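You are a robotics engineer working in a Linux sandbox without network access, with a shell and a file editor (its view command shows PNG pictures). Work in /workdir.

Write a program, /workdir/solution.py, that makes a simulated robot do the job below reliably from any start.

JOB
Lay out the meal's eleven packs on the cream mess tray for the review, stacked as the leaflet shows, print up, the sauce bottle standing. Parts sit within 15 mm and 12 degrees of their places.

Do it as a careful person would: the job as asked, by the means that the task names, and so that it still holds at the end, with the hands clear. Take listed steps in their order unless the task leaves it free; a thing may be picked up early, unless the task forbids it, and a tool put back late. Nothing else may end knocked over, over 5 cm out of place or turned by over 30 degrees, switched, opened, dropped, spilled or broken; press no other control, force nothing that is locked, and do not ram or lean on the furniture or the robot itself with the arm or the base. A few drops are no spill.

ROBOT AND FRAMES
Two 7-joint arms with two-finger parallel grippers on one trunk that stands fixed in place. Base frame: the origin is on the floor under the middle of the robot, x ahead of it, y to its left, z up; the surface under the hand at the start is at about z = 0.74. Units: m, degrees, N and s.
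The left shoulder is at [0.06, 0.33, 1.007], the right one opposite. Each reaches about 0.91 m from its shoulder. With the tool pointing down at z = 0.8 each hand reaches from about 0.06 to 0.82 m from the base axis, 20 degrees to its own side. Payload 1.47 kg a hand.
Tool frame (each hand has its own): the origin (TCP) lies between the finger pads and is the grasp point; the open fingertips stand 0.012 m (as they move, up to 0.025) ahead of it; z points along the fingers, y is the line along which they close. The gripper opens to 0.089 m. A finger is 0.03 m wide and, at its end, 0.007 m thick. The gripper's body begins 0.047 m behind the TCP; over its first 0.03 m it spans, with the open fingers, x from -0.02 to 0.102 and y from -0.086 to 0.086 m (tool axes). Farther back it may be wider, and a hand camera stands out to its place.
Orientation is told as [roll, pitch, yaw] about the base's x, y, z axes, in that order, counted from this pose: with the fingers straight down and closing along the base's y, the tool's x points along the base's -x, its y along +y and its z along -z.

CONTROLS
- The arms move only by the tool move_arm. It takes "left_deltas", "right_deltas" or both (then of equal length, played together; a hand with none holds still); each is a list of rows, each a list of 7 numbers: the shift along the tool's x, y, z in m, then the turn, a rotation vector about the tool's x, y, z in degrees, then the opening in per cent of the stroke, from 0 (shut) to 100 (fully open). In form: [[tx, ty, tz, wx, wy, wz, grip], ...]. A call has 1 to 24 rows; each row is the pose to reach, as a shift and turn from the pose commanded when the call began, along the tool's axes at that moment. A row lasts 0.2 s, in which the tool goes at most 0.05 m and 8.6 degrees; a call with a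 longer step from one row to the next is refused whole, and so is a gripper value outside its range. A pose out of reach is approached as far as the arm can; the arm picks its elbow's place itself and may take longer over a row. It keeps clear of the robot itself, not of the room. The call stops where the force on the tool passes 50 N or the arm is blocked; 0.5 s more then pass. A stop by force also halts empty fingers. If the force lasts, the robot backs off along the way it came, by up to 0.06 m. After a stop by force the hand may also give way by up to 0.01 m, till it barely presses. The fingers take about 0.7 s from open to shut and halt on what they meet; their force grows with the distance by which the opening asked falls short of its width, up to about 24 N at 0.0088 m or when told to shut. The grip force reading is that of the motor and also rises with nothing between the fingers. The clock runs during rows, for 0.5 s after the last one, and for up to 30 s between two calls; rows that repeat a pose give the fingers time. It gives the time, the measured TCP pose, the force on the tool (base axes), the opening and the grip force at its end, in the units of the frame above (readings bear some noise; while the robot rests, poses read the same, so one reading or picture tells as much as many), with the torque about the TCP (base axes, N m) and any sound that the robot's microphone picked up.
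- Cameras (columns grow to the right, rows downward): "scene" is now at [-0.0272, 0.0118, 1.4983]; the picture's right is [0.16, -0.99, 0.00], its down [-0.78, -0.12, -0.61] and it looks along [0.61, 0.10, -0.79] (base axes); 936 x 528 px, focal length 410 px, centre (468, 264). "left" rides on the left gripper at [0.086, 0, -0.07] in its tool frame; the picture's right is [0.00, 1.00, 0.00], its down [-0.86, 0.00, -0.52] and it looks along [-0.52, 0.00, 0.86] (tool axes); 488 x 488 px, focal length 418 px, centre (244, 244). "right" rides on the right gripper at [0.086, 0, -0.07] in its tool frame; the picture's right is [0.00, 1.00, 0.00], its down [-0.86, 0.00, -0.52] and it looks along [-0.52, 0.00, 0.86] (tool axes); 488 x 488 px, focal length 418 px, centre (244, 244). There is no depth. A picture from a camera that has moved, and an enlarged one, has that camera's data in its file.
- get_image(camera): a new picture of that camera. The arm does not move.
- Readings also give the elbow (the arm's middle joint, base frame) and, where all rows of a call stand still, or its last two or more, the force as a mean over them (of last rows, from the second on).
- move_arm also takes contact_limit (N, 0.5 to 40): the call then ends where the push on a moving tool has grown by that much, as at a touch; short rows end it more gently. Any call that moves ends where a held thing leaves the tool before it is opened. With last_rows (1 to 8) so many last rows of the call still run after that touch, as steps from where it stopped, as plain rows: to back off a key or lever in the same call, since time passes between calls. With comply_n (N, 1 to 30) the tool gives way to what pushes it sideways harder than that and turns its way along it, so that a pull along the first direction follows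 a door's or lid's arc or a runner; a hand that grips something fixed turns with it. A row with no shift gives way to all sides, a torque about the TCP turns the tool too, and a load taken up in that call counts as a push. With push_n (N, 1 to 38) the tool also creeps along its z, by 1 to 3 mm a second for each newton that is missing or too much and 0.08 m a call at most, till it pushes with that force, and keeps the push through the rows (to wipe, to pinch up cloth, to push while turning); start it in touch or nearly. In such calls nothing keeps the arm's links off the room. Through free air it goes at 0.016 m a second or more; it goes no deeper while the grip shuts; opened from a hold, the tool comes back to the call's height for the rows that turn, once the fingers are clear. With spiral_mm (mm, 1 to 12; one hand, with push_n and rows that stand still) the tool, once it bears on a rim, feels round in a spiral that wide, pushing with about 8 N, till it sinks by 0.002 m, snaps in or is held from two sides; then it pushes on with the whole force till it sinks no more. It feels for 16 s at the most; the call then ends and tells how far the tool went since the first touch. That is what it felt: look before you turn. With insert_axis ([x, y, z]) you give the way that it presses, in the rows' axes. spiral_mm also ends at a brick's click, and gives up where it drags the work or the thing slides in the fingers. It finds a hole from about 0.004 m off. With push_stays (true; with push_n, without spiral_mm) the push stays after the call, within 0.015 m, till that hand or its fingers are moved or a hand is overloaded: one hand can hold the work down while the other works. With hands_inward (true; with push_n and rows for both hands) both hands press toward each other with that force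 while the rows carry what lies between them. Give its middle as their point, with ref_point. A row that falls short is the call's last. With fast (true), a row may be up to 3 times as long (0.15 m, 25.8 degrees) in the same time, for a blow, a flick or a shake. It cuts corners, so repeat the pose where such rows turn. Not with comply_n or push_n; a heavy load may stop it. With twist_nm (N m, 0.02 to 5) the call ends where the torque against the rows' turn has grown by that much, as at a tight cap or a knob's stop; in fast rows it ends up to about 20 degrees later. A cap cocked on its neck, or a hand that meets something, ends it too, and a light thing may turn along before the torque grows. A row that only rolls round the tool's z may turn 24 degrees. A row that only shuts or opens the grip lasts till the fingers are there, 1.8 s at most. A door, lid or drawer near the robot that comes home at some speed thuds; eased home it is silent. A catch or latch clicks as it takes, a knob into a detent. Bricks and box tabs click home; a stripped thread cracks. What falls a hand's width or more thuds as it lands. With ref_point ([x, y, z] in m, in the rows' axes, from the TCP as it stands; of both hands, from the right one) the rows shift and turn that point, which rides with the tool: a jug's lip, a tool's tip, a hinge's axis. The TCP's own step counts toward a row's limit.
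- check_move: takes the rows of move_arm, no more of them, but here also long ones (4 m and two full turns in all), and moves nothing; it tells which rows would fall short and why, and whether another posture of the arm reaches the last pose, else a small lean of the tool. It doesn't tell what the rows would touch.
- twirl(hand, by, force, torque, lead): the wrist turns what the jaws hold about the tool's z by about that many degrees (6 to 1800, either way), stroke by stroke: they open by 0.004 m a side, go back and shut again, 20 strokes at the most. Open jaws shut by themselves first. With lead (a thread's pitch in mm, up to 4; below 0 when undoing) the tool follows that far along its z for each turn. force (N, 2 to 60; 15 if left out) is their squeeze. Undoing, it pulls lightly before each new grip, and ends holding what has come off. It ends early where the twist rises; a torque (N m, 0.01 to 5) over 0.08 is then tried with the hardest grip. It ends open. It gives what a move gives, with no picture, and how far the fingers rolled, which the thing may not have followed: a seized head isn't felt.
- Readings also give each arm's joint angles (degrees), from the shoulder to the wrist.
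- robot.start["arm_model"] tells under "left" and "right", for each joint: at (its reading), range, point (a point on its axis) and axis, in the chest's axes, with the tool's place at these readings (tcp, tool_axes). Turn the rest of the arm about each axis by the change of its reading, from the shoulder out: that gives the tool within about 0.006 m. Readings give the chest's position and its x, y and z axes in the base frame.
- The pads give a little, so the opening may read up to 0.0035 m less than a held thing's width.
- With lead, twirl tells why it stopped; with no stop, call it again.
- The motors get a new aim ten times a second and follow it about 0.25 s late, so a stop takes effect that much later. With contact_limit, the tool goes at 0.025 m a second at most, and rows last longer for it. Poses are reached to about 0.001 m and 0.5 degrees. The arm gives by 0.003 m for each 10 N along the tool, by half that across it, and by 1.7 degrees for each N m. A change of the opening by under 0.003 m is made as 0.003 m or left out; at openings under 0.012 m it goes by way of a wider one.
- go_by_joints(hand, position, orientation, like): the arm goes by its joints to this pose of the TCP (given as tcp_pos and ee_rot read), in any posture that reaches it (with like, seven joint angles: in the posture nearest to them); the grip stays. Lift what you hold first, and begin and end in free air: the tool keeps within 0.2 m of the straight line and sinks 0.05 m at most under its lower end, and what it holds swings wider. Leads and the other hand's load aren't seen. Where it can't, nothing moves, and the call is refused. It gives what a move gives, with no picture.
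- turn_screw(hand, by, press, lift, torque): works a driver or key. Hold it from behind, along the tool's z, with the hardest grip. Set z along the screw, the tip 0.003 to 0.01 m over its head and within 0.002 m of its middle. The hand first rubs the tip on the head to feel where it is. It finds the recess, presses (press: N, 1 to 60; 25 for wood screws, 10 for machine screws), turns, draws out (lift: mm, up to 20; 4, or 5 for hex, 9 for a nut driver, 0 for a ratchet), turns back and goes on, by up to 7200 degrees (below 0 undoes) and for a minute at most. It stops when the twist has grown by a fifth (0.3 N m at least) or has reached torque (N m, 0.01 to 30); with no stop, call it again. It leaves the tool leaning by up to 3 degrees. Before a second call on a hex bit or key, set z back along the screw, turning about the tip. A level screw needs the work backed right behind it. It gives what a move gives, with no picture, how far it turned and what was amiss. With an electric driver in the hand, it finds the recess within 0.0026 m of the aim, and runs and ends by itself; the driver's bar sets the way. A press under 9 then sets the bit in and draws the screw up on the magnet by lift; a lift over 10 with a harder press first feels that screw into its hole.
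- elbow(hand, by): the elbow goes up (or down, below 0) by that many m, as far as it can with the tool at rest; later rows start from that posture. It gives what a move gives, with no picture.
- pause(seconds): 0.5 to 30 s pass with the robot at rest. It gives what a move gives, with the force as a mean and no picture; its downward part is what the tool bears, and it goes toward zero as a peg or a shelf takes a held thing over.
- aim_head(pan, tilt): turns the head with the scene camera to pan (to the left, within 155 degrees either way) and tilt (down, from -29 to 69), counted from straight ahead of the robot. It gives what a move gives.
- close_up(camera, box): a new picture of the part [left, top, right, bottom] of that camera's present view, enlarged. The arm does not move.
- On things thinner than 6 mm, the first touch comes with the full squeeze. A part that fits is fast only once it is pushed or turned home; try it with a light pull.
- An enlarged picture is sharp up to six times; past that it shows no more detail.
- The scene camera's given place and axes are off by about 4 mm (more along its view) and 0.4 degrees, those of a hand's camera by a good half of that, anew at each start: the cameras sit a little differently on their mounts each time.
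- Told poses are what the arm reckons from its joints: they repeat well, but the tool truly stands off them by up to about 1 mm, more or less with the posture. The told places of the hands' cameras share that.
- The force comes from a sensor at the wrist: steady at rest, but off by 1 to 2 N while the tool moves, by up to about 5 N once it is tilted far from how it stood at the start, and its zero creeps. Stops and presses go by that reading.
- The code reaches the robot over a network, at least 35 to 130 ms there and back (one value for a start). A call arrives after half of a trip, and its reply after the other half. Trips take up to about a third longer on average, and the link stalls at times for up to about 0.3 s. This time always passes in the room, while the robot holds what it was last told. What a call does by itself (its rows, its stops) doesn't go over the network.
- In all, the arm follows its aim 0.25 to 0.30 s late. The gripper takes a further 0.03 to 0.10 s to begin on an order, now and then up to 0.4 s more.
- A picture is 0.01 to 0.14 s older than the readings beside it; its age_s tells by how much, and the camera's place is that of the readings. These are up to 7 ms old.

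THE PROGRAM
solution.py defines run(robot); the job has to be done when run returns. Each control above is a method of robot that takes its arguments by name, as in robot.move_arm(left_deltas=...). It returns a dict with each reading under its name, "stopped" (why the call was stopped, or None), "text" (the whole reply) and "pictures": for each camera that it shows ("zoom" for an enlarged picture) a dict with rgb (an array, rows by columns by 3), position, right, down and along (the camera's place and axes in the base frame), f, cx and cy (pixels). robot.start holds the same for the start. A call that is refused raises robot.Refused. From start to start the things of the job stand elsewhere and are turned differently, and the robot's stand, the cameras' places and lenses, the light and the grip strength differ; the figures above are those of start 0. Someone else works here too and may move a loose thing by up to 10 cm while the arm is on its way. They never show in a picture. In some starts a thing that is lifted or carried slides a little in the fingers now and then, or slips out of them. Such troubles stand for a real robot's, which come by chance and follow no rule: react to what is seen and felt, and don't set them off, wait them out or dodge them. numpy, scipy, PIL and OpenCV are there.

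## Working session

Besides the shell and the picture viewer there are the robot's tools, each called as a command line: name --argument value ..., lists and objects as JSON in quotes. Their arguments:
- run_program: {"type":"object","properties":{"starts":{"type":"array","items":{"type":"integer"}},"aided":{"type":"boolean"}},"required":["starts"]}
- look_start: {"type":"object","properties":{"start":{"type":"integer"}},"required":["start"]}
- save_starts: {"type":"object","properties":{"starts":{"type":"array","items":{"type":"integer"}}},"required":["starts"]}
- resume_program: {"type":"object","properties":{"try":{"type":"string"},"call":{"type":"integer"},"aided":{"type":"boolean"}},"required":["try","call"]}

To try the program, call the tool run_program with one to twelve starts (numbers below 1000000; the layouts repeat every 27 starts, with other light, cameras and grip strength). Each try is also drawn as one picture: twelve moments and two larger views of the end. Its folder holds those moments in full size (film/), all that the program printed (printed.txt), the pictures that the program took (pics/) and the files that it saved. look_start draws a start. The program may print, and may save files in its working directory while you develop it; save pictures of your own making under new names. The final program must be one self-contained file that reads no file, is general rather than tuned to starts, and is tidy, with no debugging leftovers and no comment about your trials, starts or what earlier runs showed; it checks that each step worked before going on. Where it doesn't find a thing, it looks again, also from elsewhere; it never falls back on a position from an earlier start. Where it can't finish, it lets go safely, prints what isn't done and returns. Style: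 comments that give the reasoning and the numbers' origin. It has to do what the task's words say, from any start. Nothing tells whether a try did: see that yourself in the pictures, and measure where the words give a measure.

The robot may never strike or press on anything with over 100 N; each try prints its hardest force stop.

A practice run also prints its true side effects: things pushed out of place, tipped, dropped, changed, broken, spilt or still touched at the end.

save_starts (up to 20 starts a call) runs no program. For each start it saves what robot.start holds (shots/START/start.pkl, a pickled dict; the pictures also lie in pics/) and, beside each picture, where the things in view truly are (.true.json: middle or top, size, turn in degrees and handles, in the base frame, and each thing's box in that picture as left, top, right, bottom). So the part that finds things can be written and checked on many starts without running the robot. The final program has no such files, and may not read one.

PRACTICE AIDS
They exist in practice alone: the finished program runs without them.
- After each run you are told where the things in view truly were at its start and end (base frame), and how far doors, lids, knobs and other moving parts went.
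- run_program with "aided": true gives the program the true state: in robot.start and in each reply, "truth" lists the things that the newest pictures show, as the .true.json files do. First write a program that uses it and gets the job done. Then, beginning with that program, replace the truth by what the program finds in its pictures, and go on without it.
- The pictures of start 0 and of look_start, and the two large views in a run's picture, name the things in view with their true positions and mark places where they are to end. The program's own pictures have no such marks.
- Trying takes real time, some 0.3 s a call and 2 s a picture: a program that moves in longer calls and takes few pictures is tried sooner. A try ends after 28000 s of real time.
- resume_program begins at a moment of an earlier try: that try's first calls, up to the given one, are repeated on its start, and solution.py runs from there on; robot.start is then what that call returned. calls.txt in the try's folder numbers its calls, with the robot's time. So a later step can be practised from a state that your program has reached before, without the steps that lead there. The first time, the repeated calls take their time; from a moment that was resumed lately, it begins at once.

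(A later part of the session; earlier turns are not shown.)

```bash
cd /workdir/dev; ls -la . src; cat build.sh; cat src/a_head.py
```

```text
.:
total 92
drwxr-xr-x 4 agent agent 4096 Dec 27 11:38 .
drwxr-xr-x 7 agent agent 4096 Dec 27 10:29 ..
-rw-r--r-- 1 agent agent 2092 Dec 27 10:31 base.py
-rwxr-xr-x 1 agent agent  551 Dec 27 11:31 build.sh
-rw-r--r-- 1 agent agent 1312 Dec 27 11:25 common.py
-rw-r--r-- 1 agent agent 3393 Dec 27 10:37 exp1.py
-rw-r--r-- 1 agent agent  950 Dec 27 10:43 exp1lib.py
-rw-r--r-- 1 agent agent 1081 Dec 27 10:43 exp2.py
-rw-r--r-- 1 agent agent 2022 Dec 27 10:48 exp3.py
-rw-r--r-- 1 agent agent  624 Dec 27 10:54 exp4.py
-rw-r--r-- 1 agent agent 5778 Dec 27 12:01 harness.py
-rw-r--r-- 1 agent agent 3844 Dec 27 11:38 ik.py
-rw-r--r-- 1 agent agent 1481 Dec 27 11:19 leaflets.json
-rw-r--r-- 1 agent agent  996 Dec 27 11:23 plot.py
drwxr-xr-x 2 agent agent 4096 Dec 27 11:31 src
-rw-r--r-- 1 agent agent 2675 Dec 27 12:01 t_dry.py
-rw-r--r-- 1 agent agent  713 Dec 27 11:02 t_ik.py
-rw-r--r-- 1 agent agent 2157 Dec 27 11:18 t_leaf.py
-rw-r--r-- 1 agent agent 1188 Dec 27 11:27 t_plan.py
-rw-r--r-- 1 agent agent 1316 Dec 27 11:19 truthlib.py
drwxr-xr-x 2 agent agent 4096 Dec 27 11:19 v

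src:
total 60
drwxr-xr-x 2 agent agent  4096 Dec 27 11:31 .
drwxr-xr-x 4 agent agent  4096 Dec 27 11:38 ..
-rw-r--r-- 1 agent agent  5750 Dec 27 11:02 a_head.py
-rw-r--r-- 1 agent agent  9405 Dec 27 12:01 b_arm.py
-rw-r--r-- 1 agent agent  4244 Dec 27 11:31 c_world.py
-rw-r--r-- 1 agent agent 11243 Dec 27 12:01 e_plan.py
-rw-r--r-- 1 agent agent 10225 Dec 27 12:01 f_job.py
#!/bin/bash
# build.sh final | aided | dev
cd /workdir; cat dev/src/*.py > solution.py
if [ "$1" != final ]; then
  [ -f dev/src/d_eyes.py ] || echo "def Eyes(*a): return None" >> solution.py
  cat dev/truthlib.py >> solution.py
  sed -n '/^def find_leaflet/,/^if __name__/p' dev/t_leaf.py | head -n -1 >> solution.py
  cat dev/harness.py >> solution.py
  [ "$1" = aided ] && echo "TRUE_EYES = True" >> solution.py || echo "TRUE_EYES = False" >> solution.py
fi
python3 -c "import ast;ast.parse(open('/workdir/solution.py').read())"; wc -l solution.py
"""Lay out the eleven packs of menu 9 on the mess tray, as its leaflet shows."""
import itertools
from collections import namedtuple

import cv2
import numpy as np
from scipy.spatial.transform import Rotation

# ---------------------------------------------------------------------------------------------
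# The job. Lengths are in m, angles in degrees, poses are 4 x 4 matrices.
# ---------------------------------------------------------------------------------------------

TABLE = 0.74
TRAY_SIZE = (0.380, 0.230)
TRAY_FLOOR, TRAY_RIM = TABLE + 0.003, TABLE + 0.018
# The four wells at the rim's height as (x from, x to, y from, y to). The tray's x runs toward the
# big well, its y toward the bottle's side; all is scaled off the leaflet's view "from above".
WELLS = ((0.035, 0.176, -0.105, 0.105), (-0.072, 0.027, -0.105, 0.105),
         (-0.173, -0.080, -0.104, 0.012), (-0.173, -0.080, 0.020, 0.104))

# size: along the tray's x and y and upward, as the pack is to lie; place: its middle in the tray's
# frame; on: what carries it. The order is that of the leaflet's steps 2 to 7.
Pack = namedtuple("Pack", "size place on")
PACKS = {
    "cracker": Pack((0.082, 0.172, 0.016), (-0.0224, 0.0), ()),
    "sachet": Pack((0.074, 0.098, 0.008), (-0.1263, -0.046), ()),
    "stew": Pack((0.118, 0.186, 0.021), (0.1057, 0.0), ()),
    "heater": Pack((0.112, 0.180, 0.008), (0.1057, 0.0), ("stew",)),
    "cake": Pack((0.104, 0.084, 0.014), (0.1057, -0.047), ("heater",)),
    "raisins": Pack((0.104, 0.084, 0.014), (0.1057, 0.047), ("heater",)),
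    "sundries": Pack((0.096, 0.124, 0.012), (0.1057, 0.0), ("cake", "raisins")),
    "matches": Pack((0.053, 0.036, 0.016), (-0.1263, -0.046), ("sachet",)),
    "mints": Pack((0.070, 0.018, 0.018), (-0.0224, -0.049), ("cracker",)),
    "jam": Pack((0.050, 0.088, 0.016), (-0.0224, 0.0275), ("cracker",)),
    "bottle": Pack((0.023, 0.023, 0.065), (-0.1263, 0.062), ()),
}

# A rack's x runs across its slots, the way that the packs' print faces. Its slots are 47 mm apart;
# each pack is given with its slot's x and its own place along the slot.
Rack = namedtuple("Rack", "size slots")
RACKS = {
    "small rack": Rack((0.091, 0.190), {"cracker": (-0.0235, 0.0), "sachet": (0.0235, 0.0)}),
    "big rack": Rack((0.185, 0.225), {"stew": (-0.0705, 0.0), "heater": (-0.0235, 0.0),
                                      "sundries": (0.0235, 0.0), "cake": (0.0705, 0.058),
                                      "raisins": (0.0705, -0.058)}),
}
RACK_FLOOR, RACK_TOP = TABLE + 0.010, TABLE + 0.048

STROKE = 0.089
X, Y, Z = np.eye(3)
TOOL_DOWN = np.diag([-1.0, 1.0, -1.0])


class Setback(Exception):
    """A step didn't go as planned; the pack is looked for again and the step planned anew."""


# ---------------------------------------------------------------------------------------------
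# Geometry
# ---------------------------------------------------------------------------------------------

def unit(v):
    return v / np.maximum(np.linalg.norm(v, axis=-1, keepdims=True), 1e-12)


def pose(p=(0, 0, 0), R=None):
    T = np.eye(4)
    T[:3, 3] = p
    if R is not None:
        T[:3, :3] = R
    return T


def turn(axis, angle):
    """The pose that turns about an axis through the origin."""
    return pose(R=Rotation.from_rotvec(np.radians(angle) * np.asarray(axis, float)).as_matrix())


def level(x, y, z, yaw):
    return pose((x, y, z)) @ turn(Z, yaw)


def moved(T, shift):
    return pose(shift) @ T


def inv(T):
    return np.linalg.inv(T)


def carry(T, points):
    return np.asarray(points) @ T[:3, :3].T + T[:3, 3]


def yaw_of(T):
    return np.degrees(np.arctan2(T[1, 0], T[0, 0]))


def wrap(angle, period=360):
    return (angle + period / 2) % period - period / 2


def apart(A, B):
    """Distance and angle between two poses."""
    cos = (np.trace(A[:3, :3].T @ B[:3, :3]) - 1) / 2
    return np.linalg.norm(A[:3, 3] - B[:3, 3]), np.degrees(np.arccos(np.clip(cos, -1, 1)))


def lean_and_twist(T):
    """Split a tool pose into its lean from straight down (a rotation vector) and a turn about z."""
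    axis = np.cross(-Z, T[:3, 2])
    lean = unit(axis) * np.arctan2(np.linalg.norm(axis), -T[2, 2])
    return lean, yaw_of(Rotation.from_rotvec(-lean).as_matrix() @ T[:3, :3] @ TOOL_DOWN)


def between(A, B, step=0.02, step_angle=3.5, long_way=False):
    """Tool poses from A (left out) to B. Lean and twist change apart, as the wrist does it."""
    (lean_a, twist_a), (lean_b, twist_b) = lean_and_twist(A), lean_and_twist(B)
    twist = wrap(twist_b - twist_a)
    if long_way:
        twist -= np.copysign(360, twist)
    angle = abs(twist) + np.degrees(np.linalg.norm(lean_b - lean_a))
    n = int(max(1, np.ceil(apart(A, B)[0] / step - 1e-6), np.ceil(angle / step_angle - 1e-6)))
    s = np.arange(1, n + 1)[:, None] / n
    poses = np.tile(np.eye(4), (n, 1, 1))
    poses[:, :3, 3] = A[:3, 3] + s * (B[:3, 3] - A[:3, 3])
    poses[:, :3, :3] = (Rotation.from_rotvec(lean_a + s * (lean_b - lean_a)) * Rotation.from_rotvec(
        np.radians(twist_a + s * twist) * Z)).as_matrix() @ TOOL_DOWN
    return list(poses)


def through(keys, **steps):
    return [T for A, B in zip(keys, keys[1:]) for T in between(A, B, **steps)]


def corners(size):
    return np.array(list(itertools.product(*[(-s / 2, s / 2) for s in size])))


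def distances(points, boxes):
    """Distance of each point from the nearest of the boxes (pose, size); below 0 inside one."""
    nearest = np.full(points.shape[:-1], np.inf)
    for T, size in boxes:
        out = np.abs((points - T[:3, 3]) @ T[:3, :3]) - np.asarray(size) / 2
        nearest = np.minimum(nearest, np.linalg.norm(np.maximum(out, 0), axis=-1)
                             + np.minimum(out.max(-1), 0))
    return nearest
```

```bash
cd /workdir/dev; cat src/b_arm.py; cat src/c_world.py
```

```text
# ---------------------------------------------------------------------------------------------
# The arms
# ---------------------------------------------------------------------------------------------

FINGER_WIDTH = 0.032
SHORT = "the arm fell short"
# The hand camera in the tool's frame: x is the picture's right, y its down, z its view.
HAND_CAMERA = pose((0.086, 0, -0.07), np.array([[0, -0.855, -0.518], [1, 0, 0], [0, -0.518, 0.855]]))


def tip_ahead(opening):
    """The fingers swing on links of 55 mm: their tips stand 12 (open) to 25 mm ahead of the TCP."""
    return np.sqrt(0.055 ** 2 - (opening / 2 - 0.009) ** 2) - 0.030


def hand_balls(opening, fingers=True):
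    """The hand as balls (x, y, z, radius) in the tool's frame, measured off its outline in the
    scene camera. All but the fingers, which have to come close, are 4 mm larger than life."""
    tip, balls = tip_ahead(opening), []
    for side in (-1, 1):
        if fingers:
            balls += [(x, side * (opening / 2 + 0.0035), tip - z, 0.0035)
                      for x in (-0.013, -0.0045, 0.0045, 0.013) for z in np.arange(0.003, 0.043, 0.0075)]
            balls += [(0, side * (opening / 2 + 0.008), tip - z, 0.006) for z in (0.016, 0.026, 0.036)]
        root = np.array([0, side * (opening / 2 + 0.014), tip - 0.050, 0.012])
        knuckle = np.array([0, side * (0.046 + 0.38 * opening), -0.043 - 0.3 * opening, 0.013])
        balls += list(np.linspace(root, knuckle, 4))
        balls += [(x, side * y, -0.058, 0.015) for x in (-0.014, 0.014) for y in (0.014, 0.041)]
        balls += [(0, side * 0.024, z, 0.035) for z in (-0.085, -0.108, -0.130)]
    balls += [(0.088, 0, -0.080, 0.027), (0.058, 0, -0.108, 0.016), (-0.043, 0, -0.102, 0.025),
              (0, 0, -0.165, 0.050), (0, 0, -0.205, 0.050), (0, 0, -0.255, 0.058)]
    return np.array(balls)


def load_balls(size, grip):
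    """A held pack as balls round its rim; grip is the tool's pose in the pack's frame."""
    radius = min(size) / 2
    grid = [np.linspace(radius - s / 2, s / 2 - radius, int(np.ceil((s - 2 * radius) / 0.015)) + 1)
            for s in size]
    middles = np.array(list(itertools.product(*grid)))
    rim = (np.abs(middles[:, 0]) > grid[0][-1] - 1e-9) | (np.abs(middles[:, 1]) > grid[1][-1] - 1e-9)
    return np.c_[carry(inv(grip), middles[rim]), np.full(rim.sum(), 1.3 * radius)]


def room_round(poses, balls, boxes):
    """The least gap between the balls and the boxes, for each tool pose."""
    poses = np.asarray(poses)
    middles = balls[:, :3] @ poses[:, :3, :3].transpose(0, 2, 1) + poses[:, None, :3, 3]
    return (distances(middles, boxes) - balls[:, 3]).min(1)


class Arm:
    """One arm: its reach, its paths and its moves."""

    def __init__(self, robot, side):
        self.robot, self.side = robot, side
        self.sign = 1 if side == "left" else -1
        model = robot.start["arm_model"][side]
        chest = pose(robot.start["chest position"], np.array(robot.start["chest axes"]).T)
        self.shoulder = carry(chest, model["point"][0])
        wrist = carry(inv(pose(model["tcp"], np.array(model["tool_axes"]).T)), model["point"][5])
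        self.wrist_back, self.wrist_aside = -wrist[2], np.hypot(*wrist[:2])
        self.read(robot.start)
        self.aim, self.opening = self.pose, self.width

    def read(self, reply):
        angles = Rotation.from_euler("xyz", reply[self.side + "_ee_rot"], degrees=True)
        self.pose = pose(reply[self.side + "_tcp_pos"], angles.as_matrix() @ TOOL_DOWN)
        self.width = reply[self.side + "_grip_width"]
        self.elbow = np.array(reply[self.side + "_elbow"])

    def wrists(self, poses):
        """Where the forearm ends: behind the TCP and off the tool's axis, toward the shoulder."""
        along = np.asarray(poses)[..., :3, 2]
        behind = np.asarray(poses)[..., :3, 3] - self.wrist_back * along
        return behind + self.wrist_aside * unit(np.cross(along, np.cross(self.shoulder - behind, along)))

    def strain(self, poses):
        """0 for tool poses well within reach, 1 where the wrist is 9 mm short of the 0.649 m that
        the straight arm spans, and likewise where it is folded up near the shoulder."""
        span = np.linalg.norm(self.wrists(poses) - self.shoulder, axis=-1)
        return np.max([(span - 0.60) / 0.04, (0.22 - span) / 0.06, 0 * span], 0)

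    def gaps(self, poses, balls, boxes):
        """The least gap to the boxes at each pose. The forearm is taken to run straight toward the
        shoulder, which is the lowest that it gets."""
        wrists = self.wrists(poses)
        forearm = np.linspace(wrists, (wrists + self.shoulder) / 2, 4, axis=1)
        return np.minimum(room_round(poses, balls, boxes), distances(forearm, boxes).min(1) - 0.06)

    def routes(self, start, goal, balls, boxes):
        """Free paths from start to goal: the lowest one for either way round that the hand can turn."""
        gaps, strain = self.gaps([start, goal], balls, boxes), max(1.1, *self.strain([start, goal]))
        for long_way in (False, True):
            for pull, height in itertools.product((0, 0.06, 0.15), (0, 0.90, 0.95, 1.0, 1.06)):
                above = [moved(T, Z * max(0, height - T[2, 3]) + pull * unit((self.shoulder - T[:3, 3]) * (1, 1, 0)))
                         for T in (start, goal)]
                poses = between(start, above[0]) + between(*above, long_way=long_way) + between(above[1], goal)
                # The hand keeps 22 mm off everything, less only where it leaves or nears a tight spot.
                ends = np.linalg.norm(np.array(poses)[:, None, :3, 3] - [start[:3, 3], goal[:3, 3]], axis=2)
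                need = np.minimum(0.022, (gaps - 0.003 + 0.3 * np.maximum(ends - 0.06, 0)).min(1))
                if self.strain(poses).max() <= strain + 1e-6 and np.all(self.gaps(poses, balls, boxes) >= need):
                    yield poses[(len(poses) - 1) % 2::2]
                    break

    def rows(self, poses):
        """The argument of move_arm and check_move for these poses; turns run on past 180 degrees."""
        steps = inv(self.aim) @ np.asarray(poses)
        turns = Rotation.from_matrix(steps[:, :3, :3]).as_quat()
        turns *= np.cumprod(np.where((turns * np.r_[[(0, 0, 0, 1)], turns[:-1]]).sum(1) < 0, -1, 1))[:, None]
        turns = unit(turns[:, :3]) * np.degrees(2 * np.arccos(np.clip(turns[:, 3:], -1, 1)))
        grip = np.full(len(steps), np.clip(100 * self.opening / STROKE, 0, 100))
        return {self.side + "_deltas": np.c_[steps[:, :3, 3], turns, grip].tolist()}

    def can_follow(self, paths):
        """Ask the robot whether its joints allow these paths in a row, thinned out to 24 poses."""
        keep = [1] * len(paths)
        while sum(keep) < min(24, sum(map(len, paths))):
            keep[int(np.argmax([(len(path) - k) / k for path, k in zip(paths, keep)]))] += 1
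        poses = [path[(i + 1) * len(path) // k - 1] for path, k in zip(paths, keep) for i in range(k)]
        try:
            return "fall short" not in self.robot.check_move(**self.rows(poses))["text"]
        except self.robot.Refused:
            return False

    def play(self, poses, opening=None, **options):
        """Run one row per pose. Gives the reason if the robot stopped the call."""
        self.opening = self.opening if opening is None else opening
        for first in range(0, len(poses), 24):
            reply = self.robot.move_arm(**self.rows(poses[first:first + 24]), **options)
            self.read(reply)
            # Rows count from the commanded pose, which after a stop is where the tool got to.
            self.aim = poses[first:first + 24][-1]
            distance, angle = apart(self.aim, self.pose)
            if reply["stopped"] or distance > 0.004 or angle > 2:
                self.aim = self.pose
            if reply["stopped"] or distance > 0.008 or angle > 4:
                return reply["stopped"] or SHORT
        return None

    def raise_elbow(self):
        """The elbow drifts sideways over many moves, which costs reach and room."""
        try:
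            self.read(self.robot.elbow(hand=self.side, by=0.2))
        except self.robot.Refused:
            pass

    def go(self, keys, opening=None, step=0.045, **options):
        """Move in straight lines through the key poses; a stop is a setback."""
        stopped = self.play(through([self.aim] + keys, step=step, step_angle=7.2), opening, **options)
        if stopped == SHORT and apart(self.aim, keys[-1])[0] < 0.08:
            self.raise_elbow()
            stopped = self.play(between(self.aim, keys[-1], step=0.01), **options)
        if stopped:
            raise Setback(stopped)

    def feel(self, goal, force=2.0, step=0.004):
        """Move slowly toward a pose and tell whether the hand met something on the way."""
        return bool(self.play(between(self.aim, goal, step=step), contact_limit=force))

    def set_opening(self, opening):
        self.play([self.aim] * 2, opening)

    def travel(self, goal, boxes, load=None):
        """Go to a pose on a path that keeps the hand and its load clear of the boxes."""
        balls = hand_balls(self.width) if load is None else np.r_[hand_balls(self.width), load]
        for path in self.routes(self.aim, goal, balls, boxes):
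            if self.can_follow([path]):
                return self.go(path)
        raise Setback("no free path")


# ---------------------------------------------------------------------------------------------
# What is known of the table
# ---------------------------------------------------------------------------------------------

LEAFLET_WIDTH, LEAFLET_LENGTH, LEAFLET_LEAN = 0.42, 0.305, 30


def slot_pose(rack, name):
    """A pack as it stands in its rack, in the rack's frame: its x points down, its z is the print."""
    x, y = RACKS[rack].slots[name]
    return pose((x, y, RACK_FLOOR - TABLE + PACKS[name].size[0] / 2)) @ turn(Y, 90)


def rack_walls(rack):
    """The x of each of a rack's walls: they are 4 mm thick and leave a pack 2 mm of play a side."""
    return sorted({round(x + side * (PACKS[name].size[2] / 2 + 0.004), 4)
                   for name, (x, _) in RACKS[rack].slots.items() for side in (-1, 1)})


def tray_walls():
    """The tray's rim and ribs as boxes in its frame. The walls slope, so they are taken 4 mm wider."""
    big, middle, small, _ = WELLS
    x, y = TRAY_SIZE[0] / 2, TRAY_SIZE[1] / 2
    spans = [(-x, x, -y, big[2]), (-x, x, big[3], y), (-x, small[0], -y, y), (small[1], middle[0], -y, y),
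             (middle[1], big[0], -y, y), (big[1], x, -y, y), (small[0], small[1], small[3], WELLS[3][2])]
    height = TRAY_RIM - TABLE
    return [(pose(((a + b) / 2, (c + d) / 2, height / 2)), (b - a + 0.008, d - c + 0.008, height))
            for a, b, c, d in spans]


class World:
    """The pose of each thing. Packs have theirs at their middle, the rest on the table's top."""

    def __init__(self):
        self.at = {}

    def rest_height(self, name):
        """Height of the face that a pack is to lie on."""
        below = PACKS[name].on
        return self.rest_height(below[0]) + PACKS[below[0]].size[2] if below else TRAY_FLOOR

    def goal(self, name):
        pack = PACKS[name]
        return self.at["tray"] @ pose((*pack.place, self.rest_height(name) + pack.size[2] / 2 - TABLE))

    def error(self, name):
        """How far a pack is from its place, and by what angle. The leaflet's drawings carry no
        print, so a pack may lie either way round, and the bottle at any turn."""
        off = inv(self.goal(name)) @ self.at[name]
        tilt = np.degrees(np.arccos(np.clip(off[2, 2], -1, 1)))
        return np.linalg.norm(off[:3, 3]), tilt if name == "bottle" else max(tilt, abs(wrap(yaw_of(off), 180)))

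    def standing(self, name):
        """The rack in which a pack stands on edge, or None."""
        for rack in RACKS:
            if name in RACKS[rack].slots and abs(self.at[name][2, 2]) < 0.5:
                return rack
        return None

    def boxes(self, without=(), open_wells=False, graze=0.0):
        """All that the hands must keep clear of, as (pose, size), the table first. The hand's model
        has some margin; graze gives that much of it up."""
        boxes = []
        for name, T in self.at.items():
            if name in without:
                continue
            if name in PACKS:
                boxes.append((T, PACKS[name].size))
            elif name in RACKS:
                walls, (width, length) = rack_walls(name), RACKS[name].size
                boxes.append((T, (width, length, 2 * (RACK_FLOOR - TABLE))))
                boxes.append((T @ pose(X * (walls[0] + walls[-1]) / 2),
                              (walls[-1] - walls[0] + 0.004, length - 0.016, 2 * (RACK_TOP - TABLE))))
            elif name == "tray" and open_wells:
                boxes.append((T, (*TRAY_SIZE, 2 * (TRAY_FLOOR - TABLE))))
                boxes += [(T @ part, size) for part, size in tray_walls()]
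            elif name == "tray":
                boxes.append((T, (*TRAY_SIZE, 2 * (TRAY_RIM - TABLE))))
            elif name == "leaflet":
                # Its frame is at the middle of its foot, x into the sheet; behind it is the wall.
                boxes.append((T @ turn(Y, LEAFLET_LEAN) @ pose((0.045, 0, LEAFLET_LENGTH / 2)),
                              (0.10, LEAFLET_WIDTH + 0.01, LEAFLET_LENGTH + 0.01)))
                boxes.append((T @ pose((0.30, 0, 0)), (0.2, 3.0, 2.0)))
        return [(pose((0.7, 0, TABLE - 0.05)), (1.2, 2.4, 0.1))] + [
            (T, np.subtract(size, (2 * graze, 2 * graze, 0))) for T, size in boxes]
```

```bash
cd /workdir/dev; cat src/e_plan.py
```

```text
# ---------------------------------------------------------------------------------------------
# Planning grips and put-downs
# ---------------------------------------------------------------------------------------------

# tool: the tool's pose in the pack's frame; width: the most that the pack measures between the
# fingers; opening: that of the fingers on their way in; cost: how awkward it is.
Grip = namedtuple("Grip", "cost tool width opening")
# fetch: the hand's poses from its stand-off to the grip and the lift; put: those at the goal.
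Plan = namedtuple("Plan", "cost arm grip fetch goal put")
Lowering = namedtuple("Lowering", "cost touch down out opening")
BITE = 0.003          # the TCP this far inside a pack's edge puts 28 mm of the pads on it
STAND_OFF = 0.060     # the last look: the fingertips are still above even the bottle's cap
OUT_OF_SLOT = 0.050   # the racks' walls stand 38 mm over their floor
LEANS = (0, 15, -15, 28, -28, 40, -40, 50, -50, 60, -60, 70, -70)


def backed(T, by):
    return T @ pose((0, 0, -by))


def way_in(T):
    """The poses by which the hand comes to a grip: along its fingers, the last 15 mm upright."""
    over = moved(T, Z * 0.015)
    return [backed(over, STAND_OFF - 0.015), over, T]


def edge_grips(name):
    """Pinches on the faces of a standing pack, at its upper edge. In a far rack the tool has to
    lean in the pack's plane, or take it nearer to one end."""
    length, width, thick = PACKS[name].size
    for side, skew, along in itertools.product((1, -1), (0, 12, -12, 25, -25, 38, -38), (0, 0.2, -0.2)):
        R = np.array([np.cross(side * Z, X), side * Z, X]).T
        tool = pose((BITE - length / 2, along * width, 0)) @ turn(Z, skew) @ pose(R=R)
        yield Grip(abs(skew) / 15 + 8 * abs(along), tool, thick, thick + 0.022)


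def letting_go(grip):
    """The opening at which the fingers leave a pack that they have set down."""
    return min(grip.opening, grip.width + 0.011)


def leaning(yaw, lean, opening, height, short=0.0):
    """The tool leaning about its line of closing, with the fingers' lowest part at a height over a
    pack's middle. Their tips are square, so from about 35 degrees on that part is a corner."""
    sin, cos = np.sin(np.radians(lean)), np.cos(np.radians(lean))
    corner = FINGER_WIDTH / 2 * cos * np.clip(lean / 35, -1, 1)
    tips = pose((short * np.sign(lean) - corner, 0, height + FINGER_WIDTH / 2 * abs(sin)))
    return backed(turn(Z, yaw) @ tips @ turn(Y, lean) @ pose(R=TOOL_DOWN), tip_ahead(opening))


def side_grips(name, askew=0):
    """Grips on the sides of a pack that lies flat, or of the standing bottle. One that is askew may
    turn the pack as it shuts, so it serves only to bring the pack to a better spot."""
    size, bottle = PACKS[name].size, name == "bottle"
    for yaw, lean, short, spare in itertools.product(range(0, 360, 15), LEANS, (0, 0.25), (0.02, 0.011)):
        off = 0 if bottle else abs(wrap(yaw, 90))
        width, length = size[:2] if abs(wrap(yaw, 180)) > 45 else size[1::-1]
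        width = width / np.cos(np.radians(off)) + FINGER_WIDTH * np.tan(np.radians(off))
        if off <= askew and width < STROKE - 0.004 and (lean or not short):
            # The fingers end 2.5 mm over a pack's underside, and 12 mm over the bottle's, which
            # puts the pads on its body and keeps them off the tray's ribs.
            tool = leaning(yaw, lean, width, (0.012 if bottle else 0.0025) - size[2] / 2, short * length)
            cost = (lean / 28) ** 2 + width / 0.06 + (width > length + 0.001) + off / 15 + 5 * short + (spare < 0.02)
            yield Grip(cost, tool, width, min(STROKE, width + spare))


def top_grips(name):
    """Both fingertips set well apart on a pack's top, which lets them slide it and turn it."""
    size = PACKS[name].size
    span = max(0.012, min(size[:2]) - 0.04)
    for yaw, lean in itertools.product(range(0, 360, 30), LEANS[:9]):
        yield Grip((lean / 28) ** 2, leaning(yaw, lean, span, size[2] / 2), span, span)


def lowering(name, goal, tool, boxes):
    """The gentlest free way to lay a pinched pack flat, or None.

    The hand is too thick to hold a pack level just over the tray. So the pack's far edge is set
    down first, at a slope; the fingers part; the lower one, on which the near edge now rests, sinks
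    almost to the support and is drawn out. At 45 degrees the pad (friction near 1) then neither
    pushes nor drags the pack. Where a rack stands behind the hand, the finger has to be steeper.
    """
    length, _, thick = PACKS[name].size
    opening = thick + 0.026
    edge = pose((-length / 2, 0, -thick / 2))
    finger = pose((0, 0, (opening - thick) / 2)) @ tool @ pose((0, 0, tip_ahead(thick) - tip_ahead(opening)))
    overlap = length / 2 + carry(tool, Z * tip_ahead(thick))[0]
    support = goal[2, 3] - thick / 2
    balls = hand_balls(opening)
    # A plump pouch skids off the finger and stops just beyond its tip. In a well the far wall
    # catches it; on top of the stack the fingertip has to stay over the place of its near edge.
    skids = name in ("cake", "raisins")

    def sloped(slope, ahead):
        rad = np.radians(slope)
        return goal @ pose((ahead, 0, length / 2 * np.sin(rad) + thick / 2 * (np.cos(rad) - 1))) @ turn(Y, slope)

    def under(slope, ahead, steep, lap):
        return sloped(slope, ahead) @ edge @ turn(Y, steep - slope) @ inv(edge) @ pose((lap - overlap, 0, 0)) @ finger

    options = [((steep - 45) / 12 + (first - 45) / 20 + spare / 0.008 + (25 - flatter) / 50, first, steep, spare, flatter)
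               for first in (45, 55) for steep in (45, 51, 57, 63, 69, 75) if steep >= first
               for spare in (0, 0.008, 0.018) for flatter in (25, 0)]
    for cost, first, steep, spare, flatter in sorted(options):
        # The far edge lands 12 mm short of its place, safely on the support, and slides the rest.
        rad = np.radians(first)
        ahead = length / 2 * (1 - np.cos(rad)) * (-1 if skids else 1) + thick / 2 * np.sin(rad) - 0.012
        lap = min(0.012, overlap)
        lowest = (carry(under(0, 0, steep, lap), balls[:, :3])[:, 2] - balls[:, 3]).min()
        last = np.degrees(np.arcsin(min(0.7, (max(support, TRAY_RIM) + 0.003 + spare - lowest) / length)))
        down = [under(*values) for values in np.linspace((first - 4, ahead, first, overlap), (last, -0.011 * skids, steep, lap), 8)]
        way = goal[:3, :3] @ carry(turn(Y, steep - flatter), -X)
        out = [moved(down[-1], way * by) for by in np.arange(0.005, 0.026, 0.005)]
        out += [moved(out[-1], Z * by) for by in (0.02, 0.045, 0.07)]
        touch = sloped(first, ahead) @ tool
        if room_round([touch] + down + out, balls, boxes).min() > 0.002:
            return Lowering(cost, touch, down[1:], out, opening)
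    return None


def strain_of(arm, ways, opening, boxes):
    """The worst strain along each way (lists of as many poses); 9 where the hand would touch."""
    ways = np.asarray(ways)
    strain = arm.strain(ways).max(1)
    near = np.flatnonzero(strain <= 1.1)
    if len(near):
        gaps = arm.gaps(ways[near].reshape(-1, 4, 4), hand_balls(opening), boxes)
        strain[near[gaps.reshape(len(near), -1).min(1) < 0.001]] = 9
    return strain


def taking(arms, at, grips, boxes, lift):
    """The grips that an arm can take on a pack, as plans that lack a goal, the best first."""
    plans = []
    for opening, alike in itertools.groupby(sorted(grips, key=lambda grip: grip.opening), lambda grip: grip.opening):
        alike = list(alike)
        ways = [way_in(at @ grip.tool) + [moved(at @ grip.tool, Z * lift)] for grip in alike]
        for arm in arms:
            plans += [Plan(grip.cost + 2 * strain ** 2 + wrung(arm, way[2]), arm, grip, way, None, None)
                      for grip, way, strain in zip(alike, ways, strain_of(arm, ways, opening, boxes)) if strain <= 1.1]
    return sorted(plans, key=lambda plan: plan.cost)


def wrung(arm, T):
    """A cost for the last joint, which is in mid range when the hand's camera faces outward."""
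    out = T[:3, 3] - arm.shoulder
    return 0.5 * (wrap(lean_and_twist(T)[1] + 180 - np.degrees(np.arctan2(out[1], out[0]))) / 180) ** 4


def best_first(plans, goals, finish):
    """Whole plans in the order of their cost. finish gives the poses at the goal and what they add."""
    ready = []
    for plan in plans:
        while ready and ready[0].cost <= plan.cost:
            yield ready.pop(0)
        for goal in goals:
            cost, put = finish(plan, goal)
            if put:
                ready.append(plan._replace(cost=plan.cost + cost + wrung(plan.arm, put[1]), goal=goal, put=put))
        ready.sort(key=lambda plan: plan.cost)
    yield from ready


def laying(plans, name, goals, boxes):
    """The plans by which a pinched pack can be laid on one of the goals."""
    def finish(plan, goal):
        # A quick look at the reach saves the search for a free way.
        near = plan.arm.strain(goal @ turn(Y, 45) @ moved(plan.grip.tool, -0.015 * X)) < 2
        way = near and lowering(name, goal, plan.grip.tool, boxes)
        put = way and [moved(way.touch, Z * 0.04), way.touch, way.down[-1], way.out[-1]]
        strain = strain_of(plan.arm, [put], plan.grip.width, boxes)[0] if way else 9
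        return (way.cost + 2 * strain ** 2, put) if strain <= 1.1 else (0, None)
    return best_first(plans, goals, finish)


def setting(plans, goals, boxes):
    """The plans by which a pack can be set on one of the goals as it is held."""
    def finish(plan, goal):
        put = way_in(goal @ plan.grip.tool)
        strain = strain_of(plan.arm, [put], letting_go(plan.grip), boxes)[0]
        return (2 * strain ** 2, put) if strain <= 1.1 else (0, None)
    return best_first(plans, goals, finish)


def turned_goals(world, name):
    return [world.goal(name) @ turn(Z, yaw) for yaw in range(0, 360, 30 if name == "bottle" else 180)]


def free_spots(world, name):
    """Poses on the bare table, within easy reach of both hands, where a pack can wait. The table's
    near edge lies 0.56 m before the leaflet's foot."""
    nearest = max(0.36, world.at["leaflet"][0, 3] - 0.47)
    spots = np.array([(x, y, TABLE + 0.015) for x in nearest + np.arange(0, 0.25, 0.03) for y in np.arange(-0.3, 0.5, 0.03)])
    room = distances(spots, world.boxes(without=(name,))[1:]) - max(PACKS[name].size[:2]) / 2
    order = np.argsort(np.linalg.norm(spots[:, :2] - (0.40, 0.05), axis=1) + 6 * np.maximum(0.07 - room, 0))
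    return [level(*spots[i, :2], TABLE + PACKS[name].size[2] / 2, yaw) for i in order[:1] for yaw in range(0, 360, 30)]


def slot_spots(world, name):
    """Poses nearer to the robot along a standing pack's slot, which is open at both ends."""
    at, rack = world.at[name], world.standing(name)
    others = world.boxes(without=(name, rack))[1:]
    rim = load_balls(PACKS[name].size, np.eye(4))
    spots = []
    for shift in np.arange(0.01, 0.101, 0.01):
        spot = at @ pose(-Y * shift * np.sign(at[0, 1]))
        if (abs((inv(world.at[rack]) @ spot)[1, 3]) > RACKS[rack].size[1] / 2 - 0.03
                or room_round([spot], rim, others)[0] < 0.006):
            break
        spots.append(spot)
    return spots[:1:-1]
```

```bash
cd /workdir/dev; cat src/f_job.py
```

```text
# ---------------------------------------------------------------------------------------------
# Doing the job
# ---------------------------------------------------------------------------------------------

# A pack is left alone within GOOD of its place; the job's own limits are 15 mm and 12 degrees.
GOOD = (0.007, 5.0)
FAIR = (0.012, 10.0)
TRIES = 8


class Job:
    def __init__(self, robot):
        self.world = World()
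        self.arms = [Arm(robot, "left"), Arm(robot, "right")]
        self.eyes = Eyes(robot, self.world)
        self.taken = None  # while a pack is held: the hand's pose where it was gripped

    def stand_back(self):
        """Take both hands out of the scene camera's view and out of each other's way."""
        for arm in self.arms:
            home = pose((0.32, 0.56 * arm.sign, 1.04)) @ turn(Z, 180 + 20 * arm.sign) @ pose(R=TOOL_DOWN)
            if apart(arm.aim, home)[0] > 0.01:
                arm.travel(home, self.world.boxes(open_wells=True))
                arm.raise_elbow()

    def in_place(self, name, limits):
        return all(np.less_equal(self.world.error(name), limits))

    def rehearse(self, name, plan, carried):
        """Free paths to the pack and on to its goal that the arm's joints allow, or None."""
        world, arm, grip = self.world, plan.arm, plan.grip
        load = np.r_[hand_balls(grip.width), load_balls(PACKS[name].size, grip.tool)]
        onward = arm.routes(plan.fetch[-1], plan.put[0], load, world.boxes(without=(name,))) if carried else [[plan.put[-1]]]
        hand = np.r_[hand_balls(arm.width), hand_balls(grip.opening)]
        for there, over in itertools.product(arm.routes(arm.aim, plan.fetch[0], hand, world.boxes()), onward):
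            if arm.can_follow([there, plan.fetch[2:3], over] + [[T] for T in plan.put[1:]]):
                return there, over
        return None

    def reach_for(self, name, plan, there):
        """Bring the open fingers to just over their grip, which is given, after a last look."""
        world, arm, planned = self.world, plan.arm, self.world.at[name]
        arm.go(there, plan.grip.opening)
        if not self.eyes.look_closely(arm, name):
            raise Setback("it isn't where it was")
        distance, angle = apart(planned, world.at[name])
        if distance > 0.012 or angle > 8:
            raise Setback("it has been moved")
        arm.go(way_in(world.at[name] @ plan.grip.tool)[:2], step=0.02, contact_limit=4)
        return world.at[name] @ plan.grip.tool

    def take(self, name, plan, there):
        """Grip a pack. If the fingers don't shut to its width, they leave it as it is."""
        arm, grip = plan.arm, plan.grip
        tool = self.reach_for(name, plan, there)
        if arm.feel(tool, 3.0) and apart(arm.pose, tool)[0] > 0.003:
            raise Setback("the fingers met something")
        arm.set_opening(0.0)
        if not 0.004 < arm.width < grip.width + 0.004:
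            arm.set_opening(grip.opening)
            raise Setback("the grip missed")
        self.taken = arm.aim

    def fetch(self, name, plan, there, over):
        """Take a pack and bring it to over its goal. Gives the goal and the tool's pose in the
        pack's frame as they are then: the tray may have been moved, and the pack may have slid."""
        world, arm, tray = self.world, plan.arm, self.world.at["tray"]
        self.take(name, plan, there)
        width = arm.width
        for path, step in (([moved(arm.aim, plan.fetch[3][:3, 3] - plan.fetch[2][:3, 3])], 0.012), (over, 0.045)):
            arm.go(path, step=step)
            if arm.width < width - 0.003:
                raise Setback("it slipped out of the fingers")
        on_tray = apart(plan.goal, world.goal(name))[0] < 0.02
        tool = self.eyes.look_at_load(arm, name, plan.grip.tool)
        return world.at["tray"] @ inv(tray) @ plan.goal if on_tray else plan.goal, tool

    def come_over(self, name, arm, tool, goal):
        """Bring the held pack the last bit of the way; a longer way needs a path of its own."""
        if apart(arm.aim, goal)[0] > 0.05:
            arm.travel(goal, self.world.boxes(without=(name,)), load_balls(PACKS[name].size, tool))
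        else:
            arm.go([goal], step=0.015)

    def lay(self, name, plan, there, over):
        """Take a pack from its rack and lay it flat."""
        world, arm = self.world, plan.arm
        goal, tool = self.fetch(name, plan, there, over)
        way = lowering(name, goal, tool, world.boxes(without=(name,)))
        if way is None:
            raise Setback("no room to lay it down")
        self.come_over(name, arm, tool, moved(way.touch, Z * 0.02))
        arm.feel(moved(way.touch, -Z * 0.010))
        arm.set_opening(way.opening)
        world.at[name], self.taken = goal, None
        arm.go(way.down + way.out, step=0.02)

    def set_down(self, name, plan, there, over):
        """Take a pack by its sides and set it on its goal."""
        arm = plan.arm
        goal, tool = self.fetch(name, plan, there, over)
        self.come_over(name, arm, tool, moved(goal @ tool, Z * 0.015))
        arm.feel(moved(goal @ tool, -Z * 0.006), 1.5, step=0.003)
        arm.set_opening(letting_go(plan.grip))
        self.world.at[name], self.taken = goal, None
        arm.go(way_in(arm.aim)[1::-1], step=0.015)

    def back_off(self, name, plan):
        """After a setback: put a pack that is still held back where it was, and get clear."""
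        arm, taken, self.taken = plan.arm, self.taken, None
        if taken is not None and arm.width > 0.004:
            try:
                above = moved(taken, plan.fetch[3][:3, 3] - plan.fetch[2][:3, 3])
                if apart(arm.aim, taken)[0] > apart(above, taken)[0] + 0.003:
                    arm.travel(above, self.world.boxes(without=(name,)), load_balls(PACKS[name].size, plan.grip.tool))
                arm.feel(taken)
            except Setback:
                arm.feel(moved(arm.aim, Z * (TABLE + 0.02 - arm.aim[2, 3])))
            arm.set_opening(plan.grip.opening)
        arm.play(through([arm.aim] + way_in(arm.aim)[1::-1]))

    def shift(self, name, plan, there, over):
        """Draw a standing pack along its slot."""
        arm, start = plan.arm, self.world.at[name]
        self.take(name, plan, there)
        arm.go([moved(arm.aim, plan.goal[:3, 3] - start[:3, 3])], step=0.01)
        arm.set_opening(plan.grip.opening)
        self.world.at[name], self.taken = plan.goal, None
        arm.go(way_in(arm.aim)[1::-1])

    def slide(self, name, plan, there, over):
        """Press the fingertips on a pack and slide it home. They hold it better than what it lies
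        on does (friction near 1 against 0.33), and that in turn lies firmer on its own support."""
        world, arm = self.world, plan.arm
        tool = self.reach_for(name, plan, there)
        if not arm.feel(moved(tool, -Z * 0.008), 3.0, step=0.002):
            raise Setback("the fingertips found nothing")
        goal = plan.goal @ plan.grip.tool
        goal[2, 3] = arm.aim[2, 3]
        arm.play(between(arm.aim, goal, step=0.003, step_angle=2), push_n=4)
        world.at[name] = plan.goal
        arm.go(way_in(arm.aim)[1::-1], step=0.015)

    def from_rack(self, name):
        """Moves for a standing pack as (action, plans), the most direct first."""
        world, boxes, goals = self.world, self.world.boxes(without=(name,)), turned_goals(self.world, name)
        pinches = taking(self.arms, world.at[name], edge_grips(name), boxes, OUT_OF_SLOT)
        yield self.lay, itertools.takewhile(lambda plan: plan.cost < 4.5, laying(pinches, name, goals, boxes))
        yield self.shift, setting(pinches, slot_spots(world, name)[:1], boxes)
        yield self.lay, laying(pinches, name, goals, boxes)
        if min(PACKS[name].size[:2]) < STROKE - 0.004:
            yield self.lay, laying(pinches, name, free_spots(world, name), boxes)

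    def from_flat(self, name):
        """Moves for a pack that lies print up as (action, plans), the most direct first."""
        world, at = self.world, self.world.at[name]
        boxes, goals = world.boxes(without=(name,), open_wells=True), turned_goals(world, name)
        if min(PACKS[name].size[:2]) > 0.07 and world.error(name)[0] < 0.05:
            goal = min(goals, key=lambda goal: apart(goal, at)[1])
            yield self.slide, setting(taking(self.arms, at, top_grips(name), boxes, 0.03), [goal], boxes)
        grips = taking(self.arms, at, side_grips(name), boxes, 0.03)
        yield self.set_down, setting(grips, goals, boxes)
        # Where the fingers have no room beside its place, the pack is let go from the rim's height.
        yield self.set_down, setting(grips[:40], [moved(goal, Z * 0.014) for goal in goals], boxes)
        for graze in (0, 0.007):
            boxes = world.boxes(without=(name,), open_wells=True, graze=graze)
            yield self.set_down, setting(taking(self.arms, at, side_grips(name, 30), boxes, 0.03), free_spots(world, name), boxes)

    def next_move(self, name):
        for action, plans in self.from_rack(name) if self.world.standing(name) else self.from_flat(name):
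            for plan in itertools.islice(plans, 16):
                paths = self.rehearse(name, plan, action in (self.lay, self.set_down))
                if paths:
                    return action, plan, paths
        return None, None, None

    def place(self, name):
        """Work on a pack till it is seen to lie in its place."""
        for attempt in range(TRIES):
            if self.in_place(name, GOOD if attempt < 4 else FAIR):
                return True
            action, plan, paths = self.next_move(name)
            if action is None:
                break
            try:
                action(name, plan, *paths)
            except Setback as setback:
                print(f"{name}: {setback}")
                self.back_off(name, plan)
            self.stand_back()
            self.eyes.survey()
        return self.in_place(name, FAIR)

    def run(self):
        self.stand_back()
        self.eyes.survey()
        for name in PACKS:
            if not self.place(name):
                print(f"Not done: {name}")


def run(robot):
    Job(robot).run()
```

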